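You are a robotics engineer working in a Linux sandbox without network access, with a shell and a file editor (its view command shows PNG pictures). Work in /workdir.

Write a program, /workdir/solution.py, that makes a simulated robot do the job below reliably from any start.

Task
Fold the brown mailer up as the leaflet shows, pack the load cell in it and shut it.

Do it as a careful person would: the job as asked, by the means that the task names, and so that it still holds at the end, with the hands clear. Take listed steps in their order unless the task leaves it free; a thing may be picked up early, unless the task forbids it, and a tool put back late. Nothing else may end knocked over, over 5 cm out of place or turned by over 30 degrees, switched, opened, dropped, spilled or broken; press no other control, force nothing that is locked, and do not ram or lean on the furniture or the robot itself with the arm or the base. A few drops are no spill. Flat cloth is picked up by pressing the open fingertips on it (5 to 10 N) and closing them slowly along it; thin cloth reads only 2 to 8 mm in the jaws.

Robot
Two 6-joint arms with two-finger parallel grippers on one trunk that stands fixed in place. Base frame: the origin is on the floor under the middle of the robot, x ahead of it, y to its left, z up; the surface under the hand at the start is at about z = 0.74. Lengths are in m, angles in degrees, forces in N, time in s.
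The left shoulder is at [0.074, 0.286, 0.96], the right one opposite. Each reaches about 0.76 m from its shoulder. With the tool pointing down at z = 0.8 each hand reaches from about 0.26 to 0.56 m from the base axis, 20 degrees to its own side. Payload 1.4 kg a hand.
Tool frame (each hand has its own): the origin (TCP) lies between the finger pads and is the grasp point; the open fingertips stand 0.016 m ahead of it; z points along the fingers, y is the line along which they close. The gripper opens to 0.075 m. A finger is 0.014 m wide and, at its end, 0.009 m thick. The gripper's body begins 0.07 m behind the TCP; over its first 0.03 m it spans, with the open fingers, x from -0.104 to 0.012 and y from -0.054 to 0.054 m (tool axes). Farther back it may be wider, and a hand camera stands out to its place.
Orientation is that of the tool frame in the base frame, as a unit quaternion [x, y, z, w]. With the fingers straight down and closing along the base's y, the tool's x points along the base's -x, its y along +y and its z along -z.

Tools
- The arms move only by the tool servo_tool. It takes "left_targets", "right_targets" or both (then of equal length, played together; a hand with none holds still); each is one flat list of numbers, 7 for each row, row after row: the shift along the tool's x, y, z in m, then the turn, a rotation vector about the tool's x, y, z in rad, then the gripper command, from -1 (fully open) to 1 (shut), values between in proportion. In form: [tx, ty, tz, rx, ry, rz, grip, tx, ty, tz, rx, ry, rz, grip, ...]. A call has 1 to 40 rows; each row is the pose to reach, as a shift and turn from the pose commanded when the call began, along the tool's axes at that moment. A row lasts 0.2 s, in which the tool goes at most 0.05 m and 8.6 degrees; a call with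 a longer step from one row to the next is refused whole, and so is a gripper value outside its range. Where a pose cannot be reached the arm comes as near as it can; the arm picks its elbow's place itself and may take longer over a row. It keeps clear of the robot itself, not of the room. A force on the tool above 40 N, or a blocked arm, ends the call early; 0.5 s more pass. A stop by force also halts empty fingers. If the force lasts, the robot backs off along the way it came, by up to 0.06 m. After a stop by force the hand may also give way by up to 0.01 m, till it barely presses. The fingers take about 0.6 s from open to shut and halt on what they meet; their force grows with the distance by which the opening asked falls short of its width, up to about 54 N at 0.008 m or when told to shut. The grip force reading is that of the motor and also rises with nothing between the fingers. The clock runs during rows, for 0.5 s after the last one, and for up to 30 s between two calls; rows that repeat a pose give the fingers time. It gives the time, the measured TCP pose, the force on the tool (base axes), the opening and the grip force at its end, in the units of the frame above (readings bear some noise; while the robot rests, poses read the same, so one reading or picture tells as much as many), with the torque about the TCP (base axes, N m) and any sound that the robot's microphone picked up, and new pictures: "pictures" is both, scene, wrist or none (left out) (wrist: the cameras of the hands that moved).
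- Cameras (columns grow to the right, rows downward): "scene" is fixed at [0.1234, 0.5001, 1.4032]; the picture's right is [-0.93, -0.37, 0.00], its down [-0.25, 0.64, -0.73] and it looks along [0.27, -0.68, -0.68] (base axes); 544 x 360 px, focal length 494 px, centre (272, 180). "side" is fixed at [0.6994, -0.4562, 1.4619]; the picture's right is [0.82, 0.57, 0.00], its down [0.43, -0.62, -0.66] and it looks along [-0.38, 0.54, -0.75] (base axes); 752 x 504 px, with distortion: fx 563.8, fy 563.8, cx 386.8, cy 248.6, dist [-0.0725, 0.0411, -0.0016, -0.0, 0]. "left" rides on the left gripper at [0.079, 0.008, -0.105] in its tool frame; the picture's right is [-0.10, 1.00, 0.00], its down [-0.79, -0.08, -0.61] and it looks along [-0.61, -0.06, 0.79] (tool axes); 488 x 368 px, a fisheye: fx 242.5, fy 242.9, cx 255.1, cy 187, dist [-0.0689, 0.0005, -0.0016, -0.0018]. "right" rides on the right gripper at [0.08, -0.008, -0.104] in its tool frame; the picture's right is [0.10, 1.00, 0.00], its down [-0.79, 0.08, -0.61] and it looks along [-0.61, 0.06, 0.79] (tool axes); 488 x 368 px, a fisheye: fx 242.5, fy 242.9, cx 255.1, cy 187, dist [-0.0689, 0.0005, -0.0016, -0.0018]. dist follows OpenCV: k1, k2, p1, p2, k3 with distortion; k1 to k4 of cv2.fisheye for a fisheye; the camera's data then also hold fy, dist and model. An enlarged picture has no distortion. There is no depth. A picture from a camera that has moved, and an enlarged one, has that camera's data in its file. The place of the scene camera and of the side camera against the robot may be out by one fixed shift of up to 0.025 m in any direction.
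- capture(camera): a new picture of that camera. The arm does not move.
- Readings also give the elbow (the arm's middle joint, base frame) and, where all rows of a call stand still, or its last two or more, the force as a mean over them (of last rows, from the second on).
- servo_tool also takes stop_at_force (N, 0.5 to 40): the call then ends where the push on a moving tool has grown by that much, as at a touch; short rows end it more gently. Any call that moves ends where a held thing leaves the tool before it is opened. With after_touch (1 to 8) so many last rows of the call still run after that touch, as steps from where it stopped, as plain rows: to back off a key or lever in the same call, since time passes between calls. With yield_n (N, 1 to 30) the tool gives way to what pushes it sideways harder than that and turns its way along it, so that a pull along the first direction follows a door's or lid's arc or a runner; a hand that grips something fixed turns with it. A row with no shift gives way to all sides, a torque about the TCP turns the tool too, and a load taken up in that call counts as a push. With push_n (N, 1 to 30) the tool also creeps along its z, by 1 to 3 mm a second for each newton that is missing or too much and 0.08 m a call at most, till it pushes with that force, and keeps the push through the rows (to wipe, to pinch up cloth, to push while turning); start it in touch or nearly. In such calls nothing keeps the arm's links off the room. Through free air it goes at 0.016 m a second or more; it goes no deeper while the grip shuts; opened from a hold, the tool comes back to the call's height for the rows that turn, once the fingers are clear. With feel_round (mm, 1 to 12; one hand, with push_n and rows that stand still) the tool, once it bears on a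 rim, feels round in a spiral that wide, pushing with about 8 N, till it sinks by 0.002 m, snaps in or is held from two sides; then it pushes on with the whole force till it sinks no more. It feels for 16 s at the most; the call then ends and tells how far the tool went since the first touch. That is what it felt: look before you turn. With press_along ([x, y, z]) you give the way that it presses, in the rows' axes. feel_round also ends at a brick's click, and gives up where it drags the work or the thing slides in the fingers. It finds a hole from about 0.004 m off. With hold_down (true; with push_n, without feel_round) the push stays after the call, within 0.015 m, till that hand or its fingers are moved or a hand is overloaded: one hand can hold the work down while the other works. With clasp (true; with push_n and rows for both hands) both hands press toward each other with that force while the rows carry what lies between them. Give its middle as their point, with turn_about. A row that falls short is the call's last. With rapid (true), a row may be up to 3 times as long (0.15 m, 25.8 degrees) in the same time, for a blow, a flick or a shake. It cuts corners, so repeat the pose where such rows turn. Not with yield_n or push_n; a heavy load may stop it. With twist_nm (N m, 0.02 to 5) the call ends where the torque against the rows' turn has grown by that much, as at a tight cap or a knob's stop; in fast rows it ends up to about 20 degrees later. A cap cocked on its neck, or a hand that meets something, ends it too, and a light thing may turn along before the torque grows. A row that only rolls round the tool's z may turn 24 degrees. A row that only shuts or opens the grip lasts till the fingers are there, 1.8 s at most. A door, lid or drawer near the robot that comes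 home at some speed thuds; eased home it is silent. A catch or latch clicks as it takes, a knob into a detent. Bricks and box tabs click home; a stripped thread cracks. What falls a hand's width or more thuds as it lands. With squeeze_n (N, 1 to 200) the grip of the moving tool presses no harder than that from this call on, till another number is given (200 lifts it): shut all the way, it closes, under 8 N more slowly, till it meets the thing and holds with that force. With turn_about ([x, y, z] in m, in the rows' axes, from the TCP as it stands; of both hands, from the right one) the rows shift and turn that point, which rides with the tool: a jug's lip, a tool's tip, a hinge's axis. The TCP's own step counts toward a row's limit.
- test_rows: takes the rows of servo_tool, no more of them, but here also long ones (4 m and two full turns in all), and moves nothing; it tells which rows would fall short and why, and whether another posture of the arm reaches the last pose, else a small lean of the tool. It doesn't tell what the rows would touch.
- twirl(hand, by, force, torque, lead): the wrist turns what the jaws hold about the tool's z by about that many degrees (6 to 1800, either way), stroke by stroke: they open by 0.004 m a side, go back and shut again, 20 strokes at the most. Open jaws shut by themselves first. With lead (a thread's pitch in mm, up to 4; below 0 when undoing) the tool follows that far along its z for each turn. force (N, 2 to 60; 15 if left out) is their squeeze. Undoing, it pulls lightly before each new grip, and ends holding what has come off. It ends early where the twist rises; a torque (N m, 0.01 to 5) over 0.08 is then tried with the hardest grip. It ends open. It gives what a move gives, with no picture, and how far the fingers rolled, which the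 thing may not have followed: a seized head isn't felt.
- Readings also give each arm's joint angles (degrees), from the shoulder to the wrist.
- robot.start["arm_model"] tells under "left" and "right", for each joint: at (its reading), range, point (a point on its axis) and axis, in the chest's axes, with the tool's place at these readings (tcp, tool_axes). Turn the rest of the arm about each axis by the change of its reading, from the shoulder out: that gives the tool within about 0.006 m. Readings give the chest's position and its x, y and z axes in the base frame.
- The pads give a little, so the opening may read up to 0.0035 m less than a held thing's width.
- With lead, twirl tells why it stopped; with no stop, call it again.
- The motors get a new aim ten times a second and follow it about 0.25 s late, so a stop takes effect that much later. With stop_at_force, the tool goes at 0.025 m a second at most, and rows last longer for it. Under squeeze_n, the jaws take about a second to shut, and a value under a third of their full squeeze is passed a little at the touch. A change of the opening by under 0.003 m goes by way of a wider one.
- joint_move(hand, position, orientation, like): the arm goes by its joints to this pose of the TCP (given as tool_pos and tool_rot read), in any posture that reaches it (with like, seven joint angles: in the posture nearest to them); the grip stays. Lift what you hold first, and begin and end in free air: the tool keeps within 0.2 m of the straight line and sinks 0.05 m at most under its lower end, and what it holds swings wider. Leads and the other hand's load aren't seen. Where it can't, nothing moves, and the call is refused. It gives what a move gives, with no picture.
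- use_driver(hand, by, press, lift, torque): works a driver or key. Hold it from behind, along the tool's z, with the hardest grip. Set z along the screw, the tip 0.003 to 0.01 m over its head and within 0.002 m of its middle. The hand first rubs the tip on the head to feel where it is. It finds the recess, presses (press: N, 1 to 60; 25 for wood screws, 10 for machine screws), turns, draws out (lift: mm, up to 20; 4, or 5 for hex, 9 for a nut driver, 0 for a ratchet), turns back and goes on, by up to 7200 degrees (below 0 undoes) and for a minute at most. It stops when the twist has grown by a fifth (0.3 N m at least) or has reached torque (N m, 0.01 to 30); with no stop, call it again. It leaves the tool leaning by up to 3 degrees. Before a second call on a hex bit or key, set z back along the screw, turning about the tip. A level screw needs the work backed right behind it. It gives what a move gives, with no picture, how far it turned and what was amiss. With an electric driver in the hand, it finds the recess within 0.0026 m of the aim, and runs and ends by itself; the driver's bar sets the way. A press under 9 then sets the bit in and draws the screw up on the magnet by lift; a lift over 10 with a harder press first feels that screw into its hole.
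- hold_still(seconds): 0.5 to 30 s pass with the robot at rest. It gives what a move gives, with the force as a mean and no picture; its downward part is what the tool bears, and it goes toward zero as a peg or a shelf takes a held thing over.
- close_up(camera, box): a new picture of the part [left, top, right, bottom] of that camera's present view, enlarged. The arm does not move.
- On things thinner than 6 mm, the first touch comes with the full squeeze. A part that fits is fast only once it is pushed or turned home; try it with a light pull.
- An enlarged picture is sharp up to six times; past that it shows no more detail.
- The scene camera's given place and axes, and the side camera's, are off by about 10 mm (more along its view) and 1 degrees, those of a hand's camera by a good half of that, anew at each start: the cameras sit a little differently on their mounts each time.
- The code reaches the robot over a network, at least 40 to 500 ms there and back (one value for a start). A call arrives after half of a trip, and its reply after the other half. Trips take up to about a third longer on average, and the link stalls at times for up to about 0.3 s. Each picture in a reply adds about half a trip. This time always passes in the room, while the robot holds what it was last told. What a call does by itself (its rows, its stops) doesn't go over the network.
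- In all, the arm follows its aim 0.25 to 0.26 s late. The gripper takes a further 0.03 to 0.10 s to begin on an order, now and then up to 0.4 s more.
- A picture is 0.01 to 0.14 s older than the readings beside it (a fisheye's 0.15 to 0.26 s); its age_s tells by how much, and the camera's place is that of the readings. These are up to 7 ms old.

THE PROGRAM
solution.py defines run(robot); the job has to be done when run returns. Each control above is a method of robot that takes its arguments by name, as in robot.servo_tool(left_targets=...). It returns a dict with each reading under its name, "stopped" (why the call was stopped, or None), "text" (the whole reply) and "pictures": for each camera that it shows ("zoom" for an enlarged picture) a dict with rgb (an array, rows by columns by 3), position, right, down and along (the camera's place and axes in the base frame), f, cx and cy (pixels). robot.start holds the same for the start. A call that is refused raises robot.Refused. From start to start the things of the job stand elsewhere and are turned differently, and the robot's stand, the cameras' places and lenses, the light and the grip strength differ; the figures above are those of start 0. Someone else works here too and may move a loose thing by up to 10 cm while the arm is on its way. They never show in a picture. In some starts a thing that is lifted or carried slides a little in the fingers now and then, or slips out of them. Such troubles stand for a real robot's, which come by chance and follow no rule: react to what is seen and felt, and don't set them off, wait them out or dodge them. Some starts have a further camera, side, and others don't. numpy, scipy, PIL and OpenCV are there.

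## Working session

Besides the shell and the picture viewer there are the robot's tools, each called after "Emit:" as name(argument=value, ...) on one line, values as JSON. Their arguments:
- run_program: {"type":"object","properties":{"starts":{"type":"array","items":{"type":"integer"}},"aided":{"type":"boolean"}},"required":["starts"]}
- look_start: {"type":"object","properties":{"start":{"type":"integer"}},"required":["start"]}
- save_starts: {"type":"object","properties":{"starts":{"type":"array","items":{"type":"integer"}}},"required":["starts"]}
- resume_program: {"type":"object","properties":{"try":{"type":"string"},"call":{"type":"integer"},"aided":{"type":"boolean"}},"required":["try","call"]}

Start 0 reads:
clock: 0.0
left_tool_pos: [0.2696, 0.048, 0.9732]
left_tool_rot: [0.002, 1.0, 0.0, 0.003]
left_wrist_force: [0.2, -0.1, 1.2]
left_ft_torque: [0.0, -0.03, -0.01]
left_opening: 0.0755
left_grip_force: 0.0
left_joint angles: [44.9, 18.6, 0.0, 84.4, 76.8, 90.2, 44.8]
left_elbow: [0.1331, 0.2263, 1.2101]
right_tool_pos: [0.2912, -0.2664, 0.9525]
right_tool_rot: [0.001, 1.0, 0.003, 0.001]
right_wrist_force: [0.1, -0.1, 0.0]
right_ft_torque: [0.01, -0.02, -0.01]
right_opening: 0.0749
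right_grip_force: 0.0
right_joint angles: [6.8, 1.4, 0.0, 109.5, 69.0, 89.7, 6.9]
right_elbow: [0.0867, -0.2978, 1.2251]
chest position: [0.0001, 0.0, 0.9601]
chest axes: [[1.0, -0.0004, 0.0], [0.0004, 1.0, 0.0], [0.0, 0.0, 1.0]]
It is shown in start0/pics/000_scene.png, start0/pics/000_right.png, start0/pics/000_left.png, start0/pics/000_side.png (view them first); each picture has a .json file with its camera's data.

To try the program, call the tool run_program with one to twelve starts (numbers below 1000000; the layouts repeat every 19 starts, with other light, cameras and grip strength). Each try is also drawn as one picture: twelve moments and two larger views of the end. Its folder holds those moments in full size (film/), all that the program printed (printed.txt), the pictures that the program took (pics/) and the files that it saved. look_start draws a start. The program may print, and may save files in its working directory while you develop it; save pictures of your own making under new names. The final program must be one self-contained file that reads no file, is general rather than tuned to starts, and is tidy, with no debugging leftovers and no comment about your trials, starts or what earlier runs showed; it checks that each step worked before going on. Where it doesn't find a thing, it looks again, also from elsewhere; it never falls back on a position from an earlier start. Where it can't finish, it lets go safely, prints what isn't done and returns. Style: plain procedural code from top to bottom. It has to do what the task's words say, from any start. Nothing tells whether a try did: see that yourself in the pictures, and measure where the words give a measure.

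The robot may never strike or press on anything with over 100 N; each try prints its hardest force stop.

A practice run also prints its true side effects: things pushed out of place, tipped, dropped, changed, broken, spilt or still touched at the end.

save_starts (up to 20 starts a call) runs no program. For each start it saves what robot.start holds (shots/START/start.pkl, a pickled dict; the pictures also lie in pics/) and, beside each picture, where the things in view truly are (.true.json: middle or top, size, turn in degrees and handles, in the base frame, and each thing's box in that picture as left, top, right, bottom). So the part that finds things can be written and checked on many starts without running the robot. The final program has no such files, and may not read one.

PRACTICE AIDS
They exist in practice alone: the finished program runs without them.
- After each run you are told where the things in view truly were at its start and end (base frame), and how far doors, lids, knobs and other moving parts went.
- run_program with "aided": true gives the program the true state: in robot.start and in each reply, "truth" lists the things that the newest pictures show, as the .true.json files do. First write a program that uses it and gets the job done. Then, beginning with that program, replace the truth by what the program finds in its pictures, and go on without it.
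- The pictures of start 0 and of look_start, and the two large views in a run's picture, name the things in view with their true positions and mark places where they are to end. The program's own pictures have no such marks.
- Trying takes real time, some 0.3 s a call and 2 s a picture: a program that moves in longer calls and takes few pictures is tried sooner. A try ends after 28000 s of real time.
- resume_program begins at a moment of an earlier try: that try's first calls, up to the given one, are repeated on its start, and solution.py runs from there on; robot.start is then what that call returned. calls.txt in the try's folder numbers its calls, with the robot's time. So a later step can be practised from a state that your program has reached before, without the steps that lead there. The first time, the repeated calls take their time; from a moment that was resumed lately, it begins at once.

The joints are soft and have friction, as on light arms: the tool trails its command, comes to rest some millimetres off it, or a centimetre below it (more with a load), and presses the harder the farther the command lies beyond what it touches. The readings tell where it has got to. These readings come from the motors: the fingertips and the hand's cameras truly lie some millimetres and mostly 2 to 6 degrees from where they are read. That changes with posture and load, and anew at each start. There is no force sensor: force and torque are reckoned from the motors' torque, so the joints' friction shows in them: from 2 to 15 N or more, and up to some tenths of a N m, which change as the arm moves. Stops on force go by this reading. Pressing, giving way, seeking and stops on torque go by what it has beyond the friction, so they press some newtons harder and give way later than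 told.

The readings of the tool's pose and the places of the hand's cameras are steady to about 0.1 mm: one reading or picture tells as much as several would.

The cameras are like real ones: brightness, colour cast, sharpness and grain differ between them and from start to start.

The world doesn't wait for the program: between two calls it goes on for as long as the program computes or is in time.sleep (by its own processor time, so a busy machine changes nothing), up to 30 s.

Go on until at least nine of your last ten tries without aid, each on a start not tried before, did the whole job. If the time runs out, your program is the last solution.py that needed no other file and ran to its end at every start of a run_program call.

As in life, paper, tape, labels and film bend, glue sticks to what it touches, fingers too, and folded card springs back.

```bash
cd /workdir; ls -laR . | head -50; cat start0/pics/*.json | head -150; nproc; free -g
```

```text
.:
total 16
drwxr-xr-x  4 agent agent 4096 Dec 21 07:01 .
drwxr-xr-x 22 root  root  4096 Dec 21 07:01 ..
drwxr-xr-x  2 agent agent 4096 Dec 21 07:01 pics
drwxr-xr-x  3 agent agent 4096 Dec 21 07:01 start0

./pics:
total 8
drwxr-xr-x 2 agent agent 4096 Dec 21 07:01 .
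drwxr-xr-x 4 agent agent 4096 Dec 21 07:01 ..

./start0:
total 12
drwxr-xr-x 3 agent agent 4096 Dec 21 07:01 .
drwxr-xr-x 4 agent agent 4096 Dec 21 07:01 ..
drwxr-xr-x 2 agent agent 4096 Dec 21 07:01 pics

./start0/pics:
total 1344
drwxr-xr-x 2 agent agent   4096 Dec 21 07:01 .
drwxr-xr-x 3 agent agent   4096 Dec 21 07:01 ..
-rw-r--r-- 1 agent agent    277 Jan  1  1970 000_left.json
-rw-r--r-- 1 agent agent 239073 Jan  1  1970 000_left.png
-rw-r--r-- 1 agent agent    276 Jan  1  1970 000_right.json
-rw-r--r-- 1 agent agent 252575 Jan  1  1970 000_right.png
-rw-r--r-- 1 agent agent    196 Jan  1  1970 000_scene.json
-rw-r--r-- 1 agent agent 299657 Jan  1  1970 000_scene.png
-rw-r--r-- 1 agent agent    274 Jan  1  1970 000_side.json
-rw-r--r-- 1 agent agent 548879 Jan  1  1970 000_side.png
{"position": [0.1903, 0.0563, 1.0777], "right": [0.0993, 0.9951, -0.0005], "down": [0.784, -0.0779, 0.6157], "along": [0.6127, -0.0615, -0.7879], "f": 242.5, "cx": 255.1, "cy": 187.0, "fy": 242.9, "dist": [-0.0689, 0.0005, -0.0016, -0.0018], "model": "fisheye", "age_s": 0.166}{"position": [0.2106, -0.2748, 1.0556], "right": [-0.0976, 0.9952, 0.0045], "down": [0.786, 0.0742, 0.6137], "along": [0.6104, 0.0634, -0.7895], "f": 242.5, "cx": 255.1, "cy": 187.0, "fy": 242.9, "dist": [-0.0689, 0.0005, -0.0016, -0.0018], "model": "fisheye", "age_s": 0.218}{"position": [0.1234, 0.5001, 1.4032], "right": [-0.9308, -0.3656, 0.0], "down": [-0.25, 0.6365, -0.7296], "along": [0.2667, -0.6791, -0.6839], "f": 494.5, "cx": 272.0, "cy": 180.0, "age_s": 0.06}{"position": [0.6994, -0.4562, 1.4619], "right": [0.8183, 0.5748, 0.0], "down": [0.4331, -0.6166, -0.6574], "along": [-0.3778, 0.538, -0.7535], "f": 563.8, "cx": 386.8, "cy": 248.6, "fy": 563.8, "dist": [-0.0725, 0.0411, -0.0016, -0.0, 0], "model": "radial",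 "age_s": 0.097}2
               total        used        free      shared  buff/cache   available
Mem:               3           0           3           0           0           3
Swap:              0           0           0
```

View /workdir/start0/pics/000_scene.png

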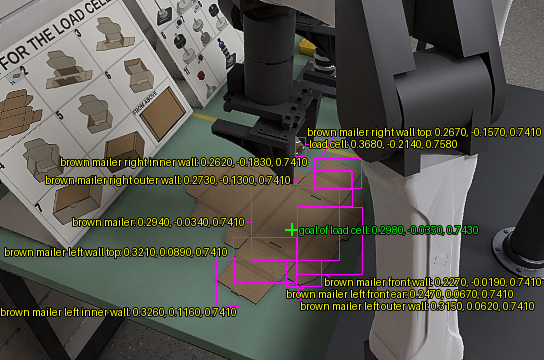

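View /workdir/start0/pics/000_side.png

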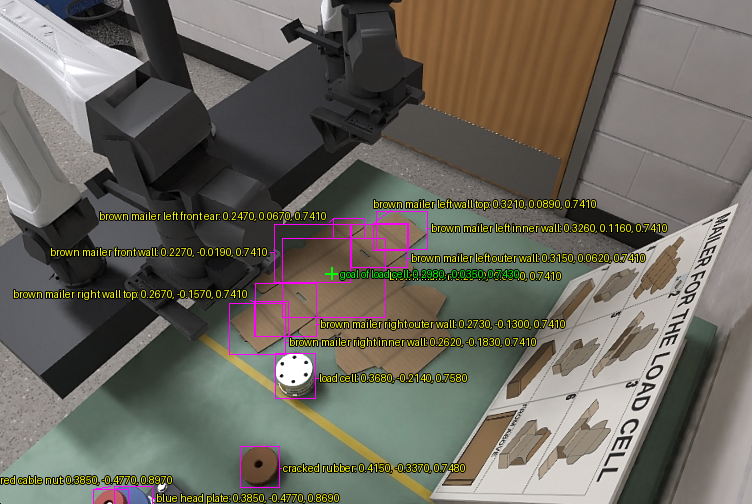

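View /workdir/start0/pics/000_left.png

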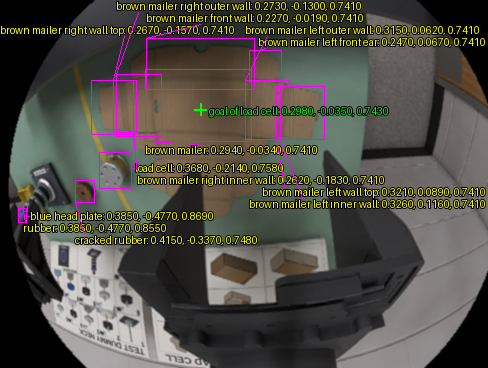

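View /workdir/start0/pics/000_right.png

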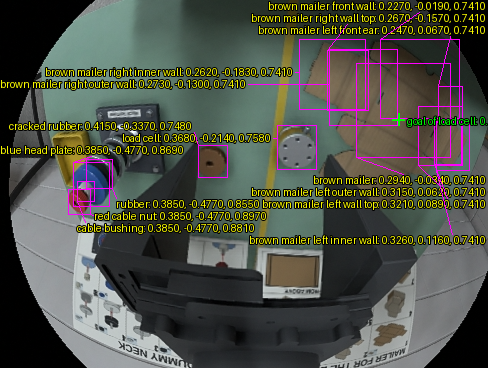

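Emit:
save_starts(starts=[0,1,2,3,4,5,6,7,8,9,10,11,12,13,14,15,16,17,18])

```text
shots/0: start.pkl, pics/000_scene.true.json, pics/000_right.true.json, pics/000_left.true.json, pics/000_side.true.json
shots/1: start.pkl, pics/000_scene.true.json, pics/000_right.true.json, pics/000_left.true.json, pics/000_side.true.json
shots/2: start.pkl, pics/000_scene.true.json, pics/000_right.true.json, pics/000_left.true.json, pics/000_side.true.json
shots/3: start.pkl, pics/000_scene.true.json, pics/000_right.true.json, pics/000_left.true.json, pics/000_side.true.json
shots/4: start.pkl, pics/000_scene.true.json, pics/000_right.true.json, pics/000_left.true.json, pics/000_side.true.json
shots/5: start.pkl, pics/000_scene.true.json, pics/000_right.true.json, pics/000_left.true.json, pics/000_side.true.json
shots/6: start.pkl, pics/000_scene.true.json, pics/000_right.true.json, pics/000_left.true.json, pics/000_side.true.json
shots/7: start.pkl, pics/000_scene.true.json, pics/000_right.true.json, pics/000_left.true.json, pics/000_side.true.json
shots/8: start.pkl, pics/000_scene.true.json, pics/000_right.true.json, pics/000_left.true.json, pics/000_side.true.json
shots/9: start.pkl, pics/000_scene.true.json, pics/000_right.true.json, pics/000_left.true.json, pics/000_side.true.json
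shots/10: start.pkl, pics/000_scene.true.json, pics/000_right.true.json, pics/000_left.true.json, pics/000_side.true.json
shots/11: start.pkl, pics/000_scene.true.json, pics/000_right.true.json, pics/000_left.true.json, pics/000_side.true.json
shots/12: start.pkl, pics/000_scene.true.json, pics/000_right.true.json, pics/000_left.true.json, pics/000_side.true.json
shots/13: start.pkl, pics/000_scene.true.json, pics/000_right.true.json, pics/000_left.true.json, pics/000_side.true.json
shots/14: start.pkl, pics/000_scene.true.json, pics/000_right.true.json, pics/000_left.true.json, pics/000_side.true.json
shots/15: start.pkl, pics/000_scene.true.json, pics/000_right.true.json, pics/000_left.true.json, pics/000_side.true.json
shots/16: start.pkl, pics/000_scene.true.json, pics/000_right.true.json, pics/000_left.true.json, pics/000_side.true.json
shots/17: start.pkl, pics/000_scene.true.json, pics/000_right.true.json, pics/000_left.true.json, pics/000_side.true.json
shots/18: start.pkl, pics/000_scene.true.json, pics/000_right.true.json, pics/000_left.true.json, pics/000_side.true.json
```

```bash
cd /workdir; ls -R shots | head -40; python3 -c "
import pickle
d=pickle.load(open('shots/0/start.pkl','rb'))
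for k,v in d.items():
    if k=='pictures':
        for c,p in v.items(): print(c,{a:(b if a!='rgb' else b.shape) for a,b in p.items()})
    else: print(k,v)
"; python3 -V; pip list 2>/dev/null
```

```text
shots:
0
1
10
11
12
13
14
15
16
17
18
2
3
4
5
6
7
8
9

shots/0:
pics
start.pkl

shots/0/pics:
000_left.json
000_left.png
000_left.true.json
000_right.json
000_right.png
000_right.true.json
000_scene.json
000_scene.png
000_scene.true.json
000_side.json
000_side.png
000_side.true.json

shots/1:
stopped None
text clock: 0.0
left_tool_pos: [0.2696, 0.048, 0.9732]
left_tool_rot: [0.002, 1.0, 0.0, 0.003]
left_wrist_force: [0.2, -0.1, 1.2]
left_ft_torque: [0.0, -0.03, -0.01]
left_opening: 0.0755
left_grip_force: 0.0
left_joint angles: [44.9, 18.6, 0.0, 84.4, 76.8, 90.2, 44.8]
left_elbow: [0.1331, 0.2263, 1.2101]
right_tool_pos: [0.2912, -0.2664, 0.9525]
right_tool_rot: [0.001, 1.0, 0.003, 0.001]
right_wrist_force: [0.1, -0.1, 0.0]
right_ft_torque: [0.01, -0.02, -0.01]
right_opening: 0.0749
right_grip_force: 0.0
right_joint angles: [6.8, 1.4, 0.0, 109.5, 69.0, 89.7, 6.9]
right_elbow: [0.0867, -0.2978, 1.2251]
chest position: [0.0001, 0.0, 0.9601]
chest axes: [[1.0, -0.0004, 0.0], [0.0004, 1.0, 0.0], [0.0, 0.0, 1.0]]
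clock 0.0
left_tool_pos [0.2696, 0.048, 0.9732]
left_tool_rot [0.002, 1.0, 0.0, 0.003]
left_wrist_force [0.2, -0.1, 1.2]
left_ft_torque [0.0, -0.03, -0.01]
left_opening 0.0755
left_grip_force 0.0
left_joint angles [44.9, 18.6, 0.0, 84.4, 76.8, 90.2, 44.8]
left_elbow [0.1331, 0.2263, 1.2101]
right_tool_pos [0.2912, -0.2664, 0.9525]
right_tool_rot [0.001, 1.0, 0.003, 0.001]
right_wrist_force [0.1, -0.1, 0.0]
right_ft_torque [0.01, -0.02, -0.01]
right_opening 0.0749
right_grip_force 0.0
right_joint angles [6.8, 1.4, 0.0, 109.5, 69.0, 89.7, 6.9]
right_elbow [0.0867, -0.2978, 1.2251]
chest position [0.0001, 0.0, 0.9601]
chest axes [[1.0, -0.0004, 0.0], [0.0004, 1.0, 0.0], [0.0, 0.0, 1.0]]
scene {'position': array([0.1234, 0.5001, 1.4032]), 'right': array([-0.9308, -0.3656,  0.    ]), 'down': array([-0.25  ,  0.6365, -0.7296]), 'along': array([ 0.2667, -0.6791, -0.6839]), 'f': 494.5, 'cx': 272.0, 'cy': 180.0, 'age_s': 0.06, 'rgb': (360, 544, 3)}
right {'position': array([ 0.2106, -0.2748,  1.0556]), 'right': array([-0.0976,  0.9952,  0.0045]), 'down': array([0.786 , 0.0742, 0.6137]), 'along': array([ 0.6104,  0.0634, -0.7895]), 'f': 242.5, 'cx': 255.1, 'cy': 187.0, 'fy': 242.9, 'dist': array([-0.0689,  0.0005, -0.0016, -0.0018]), 'model': 'fisheye', 'age_s': 0.218, 'rgb': (368, 488, 3)}
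left {'position': array([0.1903, 0.0563, 1.0777]), 'right': array([ 9.930e-02,  9.951e-01, -5.000e-04]), 'down': array([ 0.784 , -0.0779,  0.6157]), 'along': array([ 0.6127, -0.0615, -0.7879]), 'f': 242.5, 'cx': 255.1, 'cy': 187.0, 'fy': 242.9, 'dist': array([-0.0689,  0.0005, -0.0016, -0.0018]), 'model': 'fisheye', 'age_s': 0.166, 'rgb': (368, 488, 3)}
side {'position': array([ 0.6994, -0.4562,  1.4619]), 'right': array([0.8183, 0.5748, 0.    ]), 'down': array([ 0.4331, -0.6166, -0.6574]), 'along': array([-0.3778,  0.538 , -0.7535]), 'f': 563.8, 'cx': 386.8, 'cy': 248.6, 'fy': 563.8, 'dist': array([-0.0725,  0.0411, -0.0016, -0.    ,  0.    ]), 'model': 'radial', 'age_s': 0.097, 'rgb': (504, 752, 3)}
arm_model {'left': {'at': [44.9, 18.56, 0.0, 84.44, 76.76, 90.19, 44.76], 'range': [[-148.0, 173.0], [-88.0, 118.0], [0.0, 0.0], [2.0, 175.0], [-88.0, 88.0], [2.0, 178.0], [-118.0, 118.0]], 'point': [[0.06, 0.3, -0.0409], [0.0741, 0.2859, 0.0], [0.0741, 0.2859, 0.0], [0.1337, 0.2265, 0.2503], [0.3124, 0.0485, 0.2536], [0.3406, 0.0204, 0.1798], [0.3128, 0.0483, 0.1443]], 'axis': [[0.0, 0.0, -1.0], [0.7058, 0.7084, 0.0], [0.0, 0.0, 0.0], [0.7058, 0.7084, 0.0], [0.7058, 0.7084, 0.0], [0.7084, -0.7058, 0.0042], [-0.0053, 0.0006, 1.0]], 'slides': [False, False, False, False, False, False, False], 'tcp': [0.2695, 0.0483, 0.0131], 'tool_axes': [[-1.0, 0.0024, -0.0053], [0.0024, 1.0, -0.0006], [0.0053, -0.0006, -1.0]]}, 'right': {'at': [6.83, 1.38, 0.0, 109.46, 69.0, 89.73, 6.87], 'range': [[-148.0, 173.0], [-88.0, 118.0], [0.0, 0.0], [2.0, 175.0], [-88.0, 88.0], [2.0, 178.0], [-118.0, 118.0]], 'point': [[0.06, -0.3, -0.0409], [0.0799, -0.2976, 0.0], [0.0799, -0.2976, 0.0], [0.0862, -0.2968, 0.2639], [0.3347, -0.2671, 0.2329], [0.3741, -0.2624, 0.159], [0.335, -0.2669, 0.1236]], 'axis':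 [[0.0, 0.0, 1.0], [-0.1189, 0.9929, 0.0], [0.0, 0.0, 0.0], [-0.1189, 0.9929, 0.0], [-0.1189, 0.9929, 0.0], [-0.9929, -0.1189, -0.0029], [0.0024, 0.005, -1.0]], 'slides': [False, False, False, False, False, False, False], 'tcp': [0.2913, -0.2662, -0.0075], 'tool_axes': [[-1.0, 0.0007, -0.0024], [0.0007, 1.0, 0.005], [0.0024, 0.005, -1.0]]}}
Python 3.13.15
```

```bash
cd /workdir; cat shots/0/pics/000_side.true.json; echo; cat shots/0/pics/000_left.true.json; python3 -c "
import cv2, numpy, scipy; print(cv2.__version__, numpy.__version__, scipy.__version__)
import matplotlib
"; python3 - <<'E'
import cv2, numpy as np
for cam in ['scene','side','left','right']:
    ims=[]
    for s in range(19):
        im=cv2.imread(f'shots/{s}/pics/000_{cam}.png')
        if im is None: im=np.zeros((10,10,3),np.uint8)
        im=cv2.resize(im,(480,330)); cv2.putText(im,str(s),(5,25),0,0.9,(0,255,255),2)
        ims.append(im)
    ims.append(np.zeros_like(im))
    cv2.imwrite(f'pics/all_{cam}.png',np.vstack([np.hstack(ims[i:i+4]) for i in range(0,20,4)]))
E
```

```text
{"time_s": 0.0, "things": [{"name": "brown mailer", "centre": [0.294, -0.034, 0.741], "size": [0.146, 0.088, 0.003], "yaw": -102.0, "tilt": 0, "foot_top_z": [0.74, 0.743], "box": [282, 238, 385, 317]}, {"name": "load cell", "centre": [0.368, -0.214, 0.758], "size": [0.052, 0.06, 0.036], "yaw": 69.0, "tilt": 0, "foot_top_z": [0.74, 0.776], "box": [275, 353, 315, 398]}, {"name": "brown mailer inside", "top": [0.298, -0.035, 0.743], "size": [0.102, 0.061], "yaw": -102.0}, {"name": "brown mailer right inner wall", "centre": [0.262, -0.183, 0.741], "handles": [[0.258, -0.199, 0.741]], "moves": "turns", "axis": [-0.98, 0.21, 0.0], "pivot": [0.267, -0.16, 0.741], "now": -0.0, "shut_open": [90.0, 0.0], "box": [229, 303, 285, 354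]}, {"name": "brown mailer left front ear", "centre": [0.247, 0.067, 0.741], "handles": [[0.254, 0.079, 0.741]], "moves": "turns", "axis": [0.98, -0.21, 0.0], "pivot": [0.241, 0.049, 0.741], "now": -0.0, "shut_open": [90.0, 0.0], "box": [333, 218, 364, 238]}, {"name": "red cable nut", "centre": [0.385, -0.477, 0.897], "size": [0.03, 0.03, 0.017], "yaw": -90.0, "tilt": 0, "foot_top_z": [0.888, 0.905], "box": [93, 489, 128, 509]}, {"name": "brown mailer left outer wall", "centre": [0.315, 0.062, 0.741], "moves": "turns", "axis": [0.98, -0.21, 0.0], "pivot": [0.31, 0.038, 0.741], "now": -0.0, "shut_open": [90.0, 0.0], "box": [351, 224, 407, 267]}, {"name": "cable bushing", "centre": [0.385, -0.477, 0.881], "size": [0.022, 0.022, 0.014], "yaw": -90.0, "tilt": 0, "foot_top_z": [0.874, 0.888]}, {"name": "brown mailer left wall top", "centre": [0.321, 0.089, 0.741], "moves": "turns", "axis": [0.98, -0.21, 0.0], "pivot": [0.32, 0.086, 0.741], "now": -0.0, "shut_open": [90.0, 0.0], "box": [373, 223, 408, 250]}, {"name": "brown mailer right wall top", "centre": [0.267, -0.157, 0.741], "moves": "turns", "axis": [-0.98, 0.21, 0.0], "pivot": [0.268, -0.153, 0.741], "now": -0.0, "shut_open": [90.0, 0.0], "box": [254, 301, 288, 336]}, {"name": "blue head plate", "centre": [0.385, -0.477, 0.869], "size": [0.057, 0.057, 0.012], "yaw": -90.0, "tilt": 0, "foot_top_z": [0.862, 0.875], "box": [114, 486, 152, 509]}, {"name": "brown mailer front wall", "centre": [0.227, -0.019, 0.741], "moves": "turns", "axis": [0.21, 0.98, 0.0], "pivot": [0.251, -0.025, 0.741], "now": 0.0, "shut_open": [90.0, 0.0], "box": [274, 224, 350, 282]}, {"name": "brown mailer left inner wall", "centre": [0.326, 0.116, 0.741], "handles": [[0.33, 0.132, 0.741]], "moves": "turns", "axis": [0.98, -0.21, 0.0], "pivot": [0.321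, 0.092, 0.741], "now": -0.0, "shut_open": [90.0, 0.0], "box": [376, 211, 427, 249]}, {"name": "rubber", "centre": [0.385, -0.477, 0.855], "size": [0.048, 0.048, 0.016], "yaw": -90.0, "tilt": 0, "foot_top_z": [0.847, 0.863]}, {"name": "cracked rubber", "centre": [0.415, -0.337, 0.748], "size": [0.048, 0.048, 0.016], "yaw": -90.0, "tilt": 0, "foot_top_z": [0.74, 0.756], "box": [240, 446, 279, 487]}, {"name": "brown mailer right outer wall", "centre": [0.273, -0.13, 0.741], "moves": "turns", "axis": [-0.98, 0.21, 0.0], "pivot": [0.278, -0.105, 0.741], "now": -0.0, "shut_open": [90.0, 0.0], "box": [255, 283, 316, 336]}]}
{"time_s": 0.0, "things": [{"name": "brown mailer", "centre": [0.294, -0.034, 0.741], "size": [0.146, 0.088, 0.003], "yaw": -102.0, "tilt": 0, "foot_top_z": [0.74, 0.743], "box": [145, 69, 251, 141]}, {"name": "load cell", "centre": [0.368, -0.214, 0.758], "size": [0.052, 0.06, 0.036], "yaw": 69.0, "tilt": 0, "foot_top_z": [0.74, 0.776], "box": [99, 152, 131, 188]}, {"name": "brown mailer inside", "top": [0.298, -0.035, 0.743], "size": [0.102, 0.061], "yaw": -102.0}, {"name": "brown mailer right inner wall", "centre": [0.262, -0.183, 0.741], "handles": [[0.258, -0.199, 0.741]], "moves": "turns", "axis": [-0.98, 0.21, 0.0], "pivot": [0.267, -0.16, 0.741], "now": -0.0, "shut_open": [90.0, 0.0], "box": [91, 80, 133, 134]}, {"name": "brown mailer left front ear", "centre": [0.247, 0.067, 0.741], "handles": [[0.254, 0.079, 0.741]], "moves": "turns", "axis": [0.98, -0.21, 0.0], "pivot": [0.241, 0.049, 0.741], "now": -0.0, "shut_open": [90.0, 0.0], "box": [249, 50, 281, 81]}, {"name": "red cable nut", "centre": [0.385, -0.477, 0.897], "size": [0.03, 0.03, 0.017], "yaw": -90.0, "tilt": 0, "foot_top_z": [0.888, 0.905]}, {"name": "brown mailer left outer wall", "centre":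 [0.315, 0.062, 0.741], "moves": "turns", "axis": [0.98, -0.21, 0.0], "pivot": [0.31, 0.038, 0.741], "now": -0.0, "shut_open": [90.0, 0.0], "box": [245, 80, 289, 139]}, {"name": "cable bushing", "centre": [0.385, -0.477, 0.881], "size": [0.022, 0.022, 0.014], "yaw": -90.0, "tilt": 0, "foot_top_z": [0.874, 0.888]}, {"name": "brown mailer left wall top", "centre": [0.321, 0.089, 0.741], "moves": "turns", "axis": [0.98, -0.21, 0.0], "pivot": [0.32, 0.086, 0.741], "now": -0.0, "shut_open": [90.0, 0.0], "box": [276, 86, 293, 137]}, {"name": "brown mailer right wall top", "centre": [0.267, -0.157, 0.741], "moves": "turns", "axis": [-0.98, 0.21, 0.0], "pivot": [0.268, -0.153, 0.741], "now": -0.0, "shut_open": [90.0, 0.0], "box": [113, 80, 136, 132]}, {"name": "blue head plate", "centre": [0.385, -0.477, 0.869], "size": [0.057, 0.057, 0.012], "yaw": -90.0, "tilt": 0, "foot_top_z": [0.862, 0.875], "box": [18, 208, 26, 222]}, {"name": "brown mailer front wall", "centre": [0.227, -0.019, 0.741], "moves": "turns", "axis": [0.21, 0.98, 0.0], "pivot": [0.251, -0.025, 0.741], "now": 0.0, "shut_open": [90.0, 0.0], "box": [146, 38, 254, 89]}, {"name": "brown mailer left inner wall", "centre": [0.326, 0.116, 0.741], "handles": [[0.33, 0.132, 0.741]], "moves": "turns", "axis": [0.98, -0.21, 0.0], "pivot": [0.321, 0.092, 0.741], "now": -0.0, "shut_open": [90.0, 0.0], "box": [280, 86, 324, 139]}, {"name": "rubber", "centre": [0.385, -0.477, 0.855], "size": [0.048, 0.048, 0.016], "yaw": -90.0, "tilt": 0, "foot_top_z": [0.847, 0.863], "box": [23, 205, 27, 211]}, {"name": "cracked rubber", "centre": [0.415, -0.337, 0.748], "size": [0.048, 0.048, 0.016], "yaw": -90.0, "tilt": 0, "foot_top_z": [0.74, 0.756], "box": [75, 180, 94, 202]}, {"name": "brown mailer right outer wall", "centre": [0.273, -0.13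, 0.741], "moves": "turns", "axis": [-0.98, 0.21, 0.0], "pivot": [0.278, -0.105, 0.741], "now": -0.0, "shut_open": [90.0, 0.0], "box": [116, 74, 161, 136]}]}4.12.0 2.3.5 1.16.1Traceback (most recent call last):
  File "<string>", line 3, in <module>
    import matplotlib
ModuleNotFoundError: No module named 'matplotlib'
```

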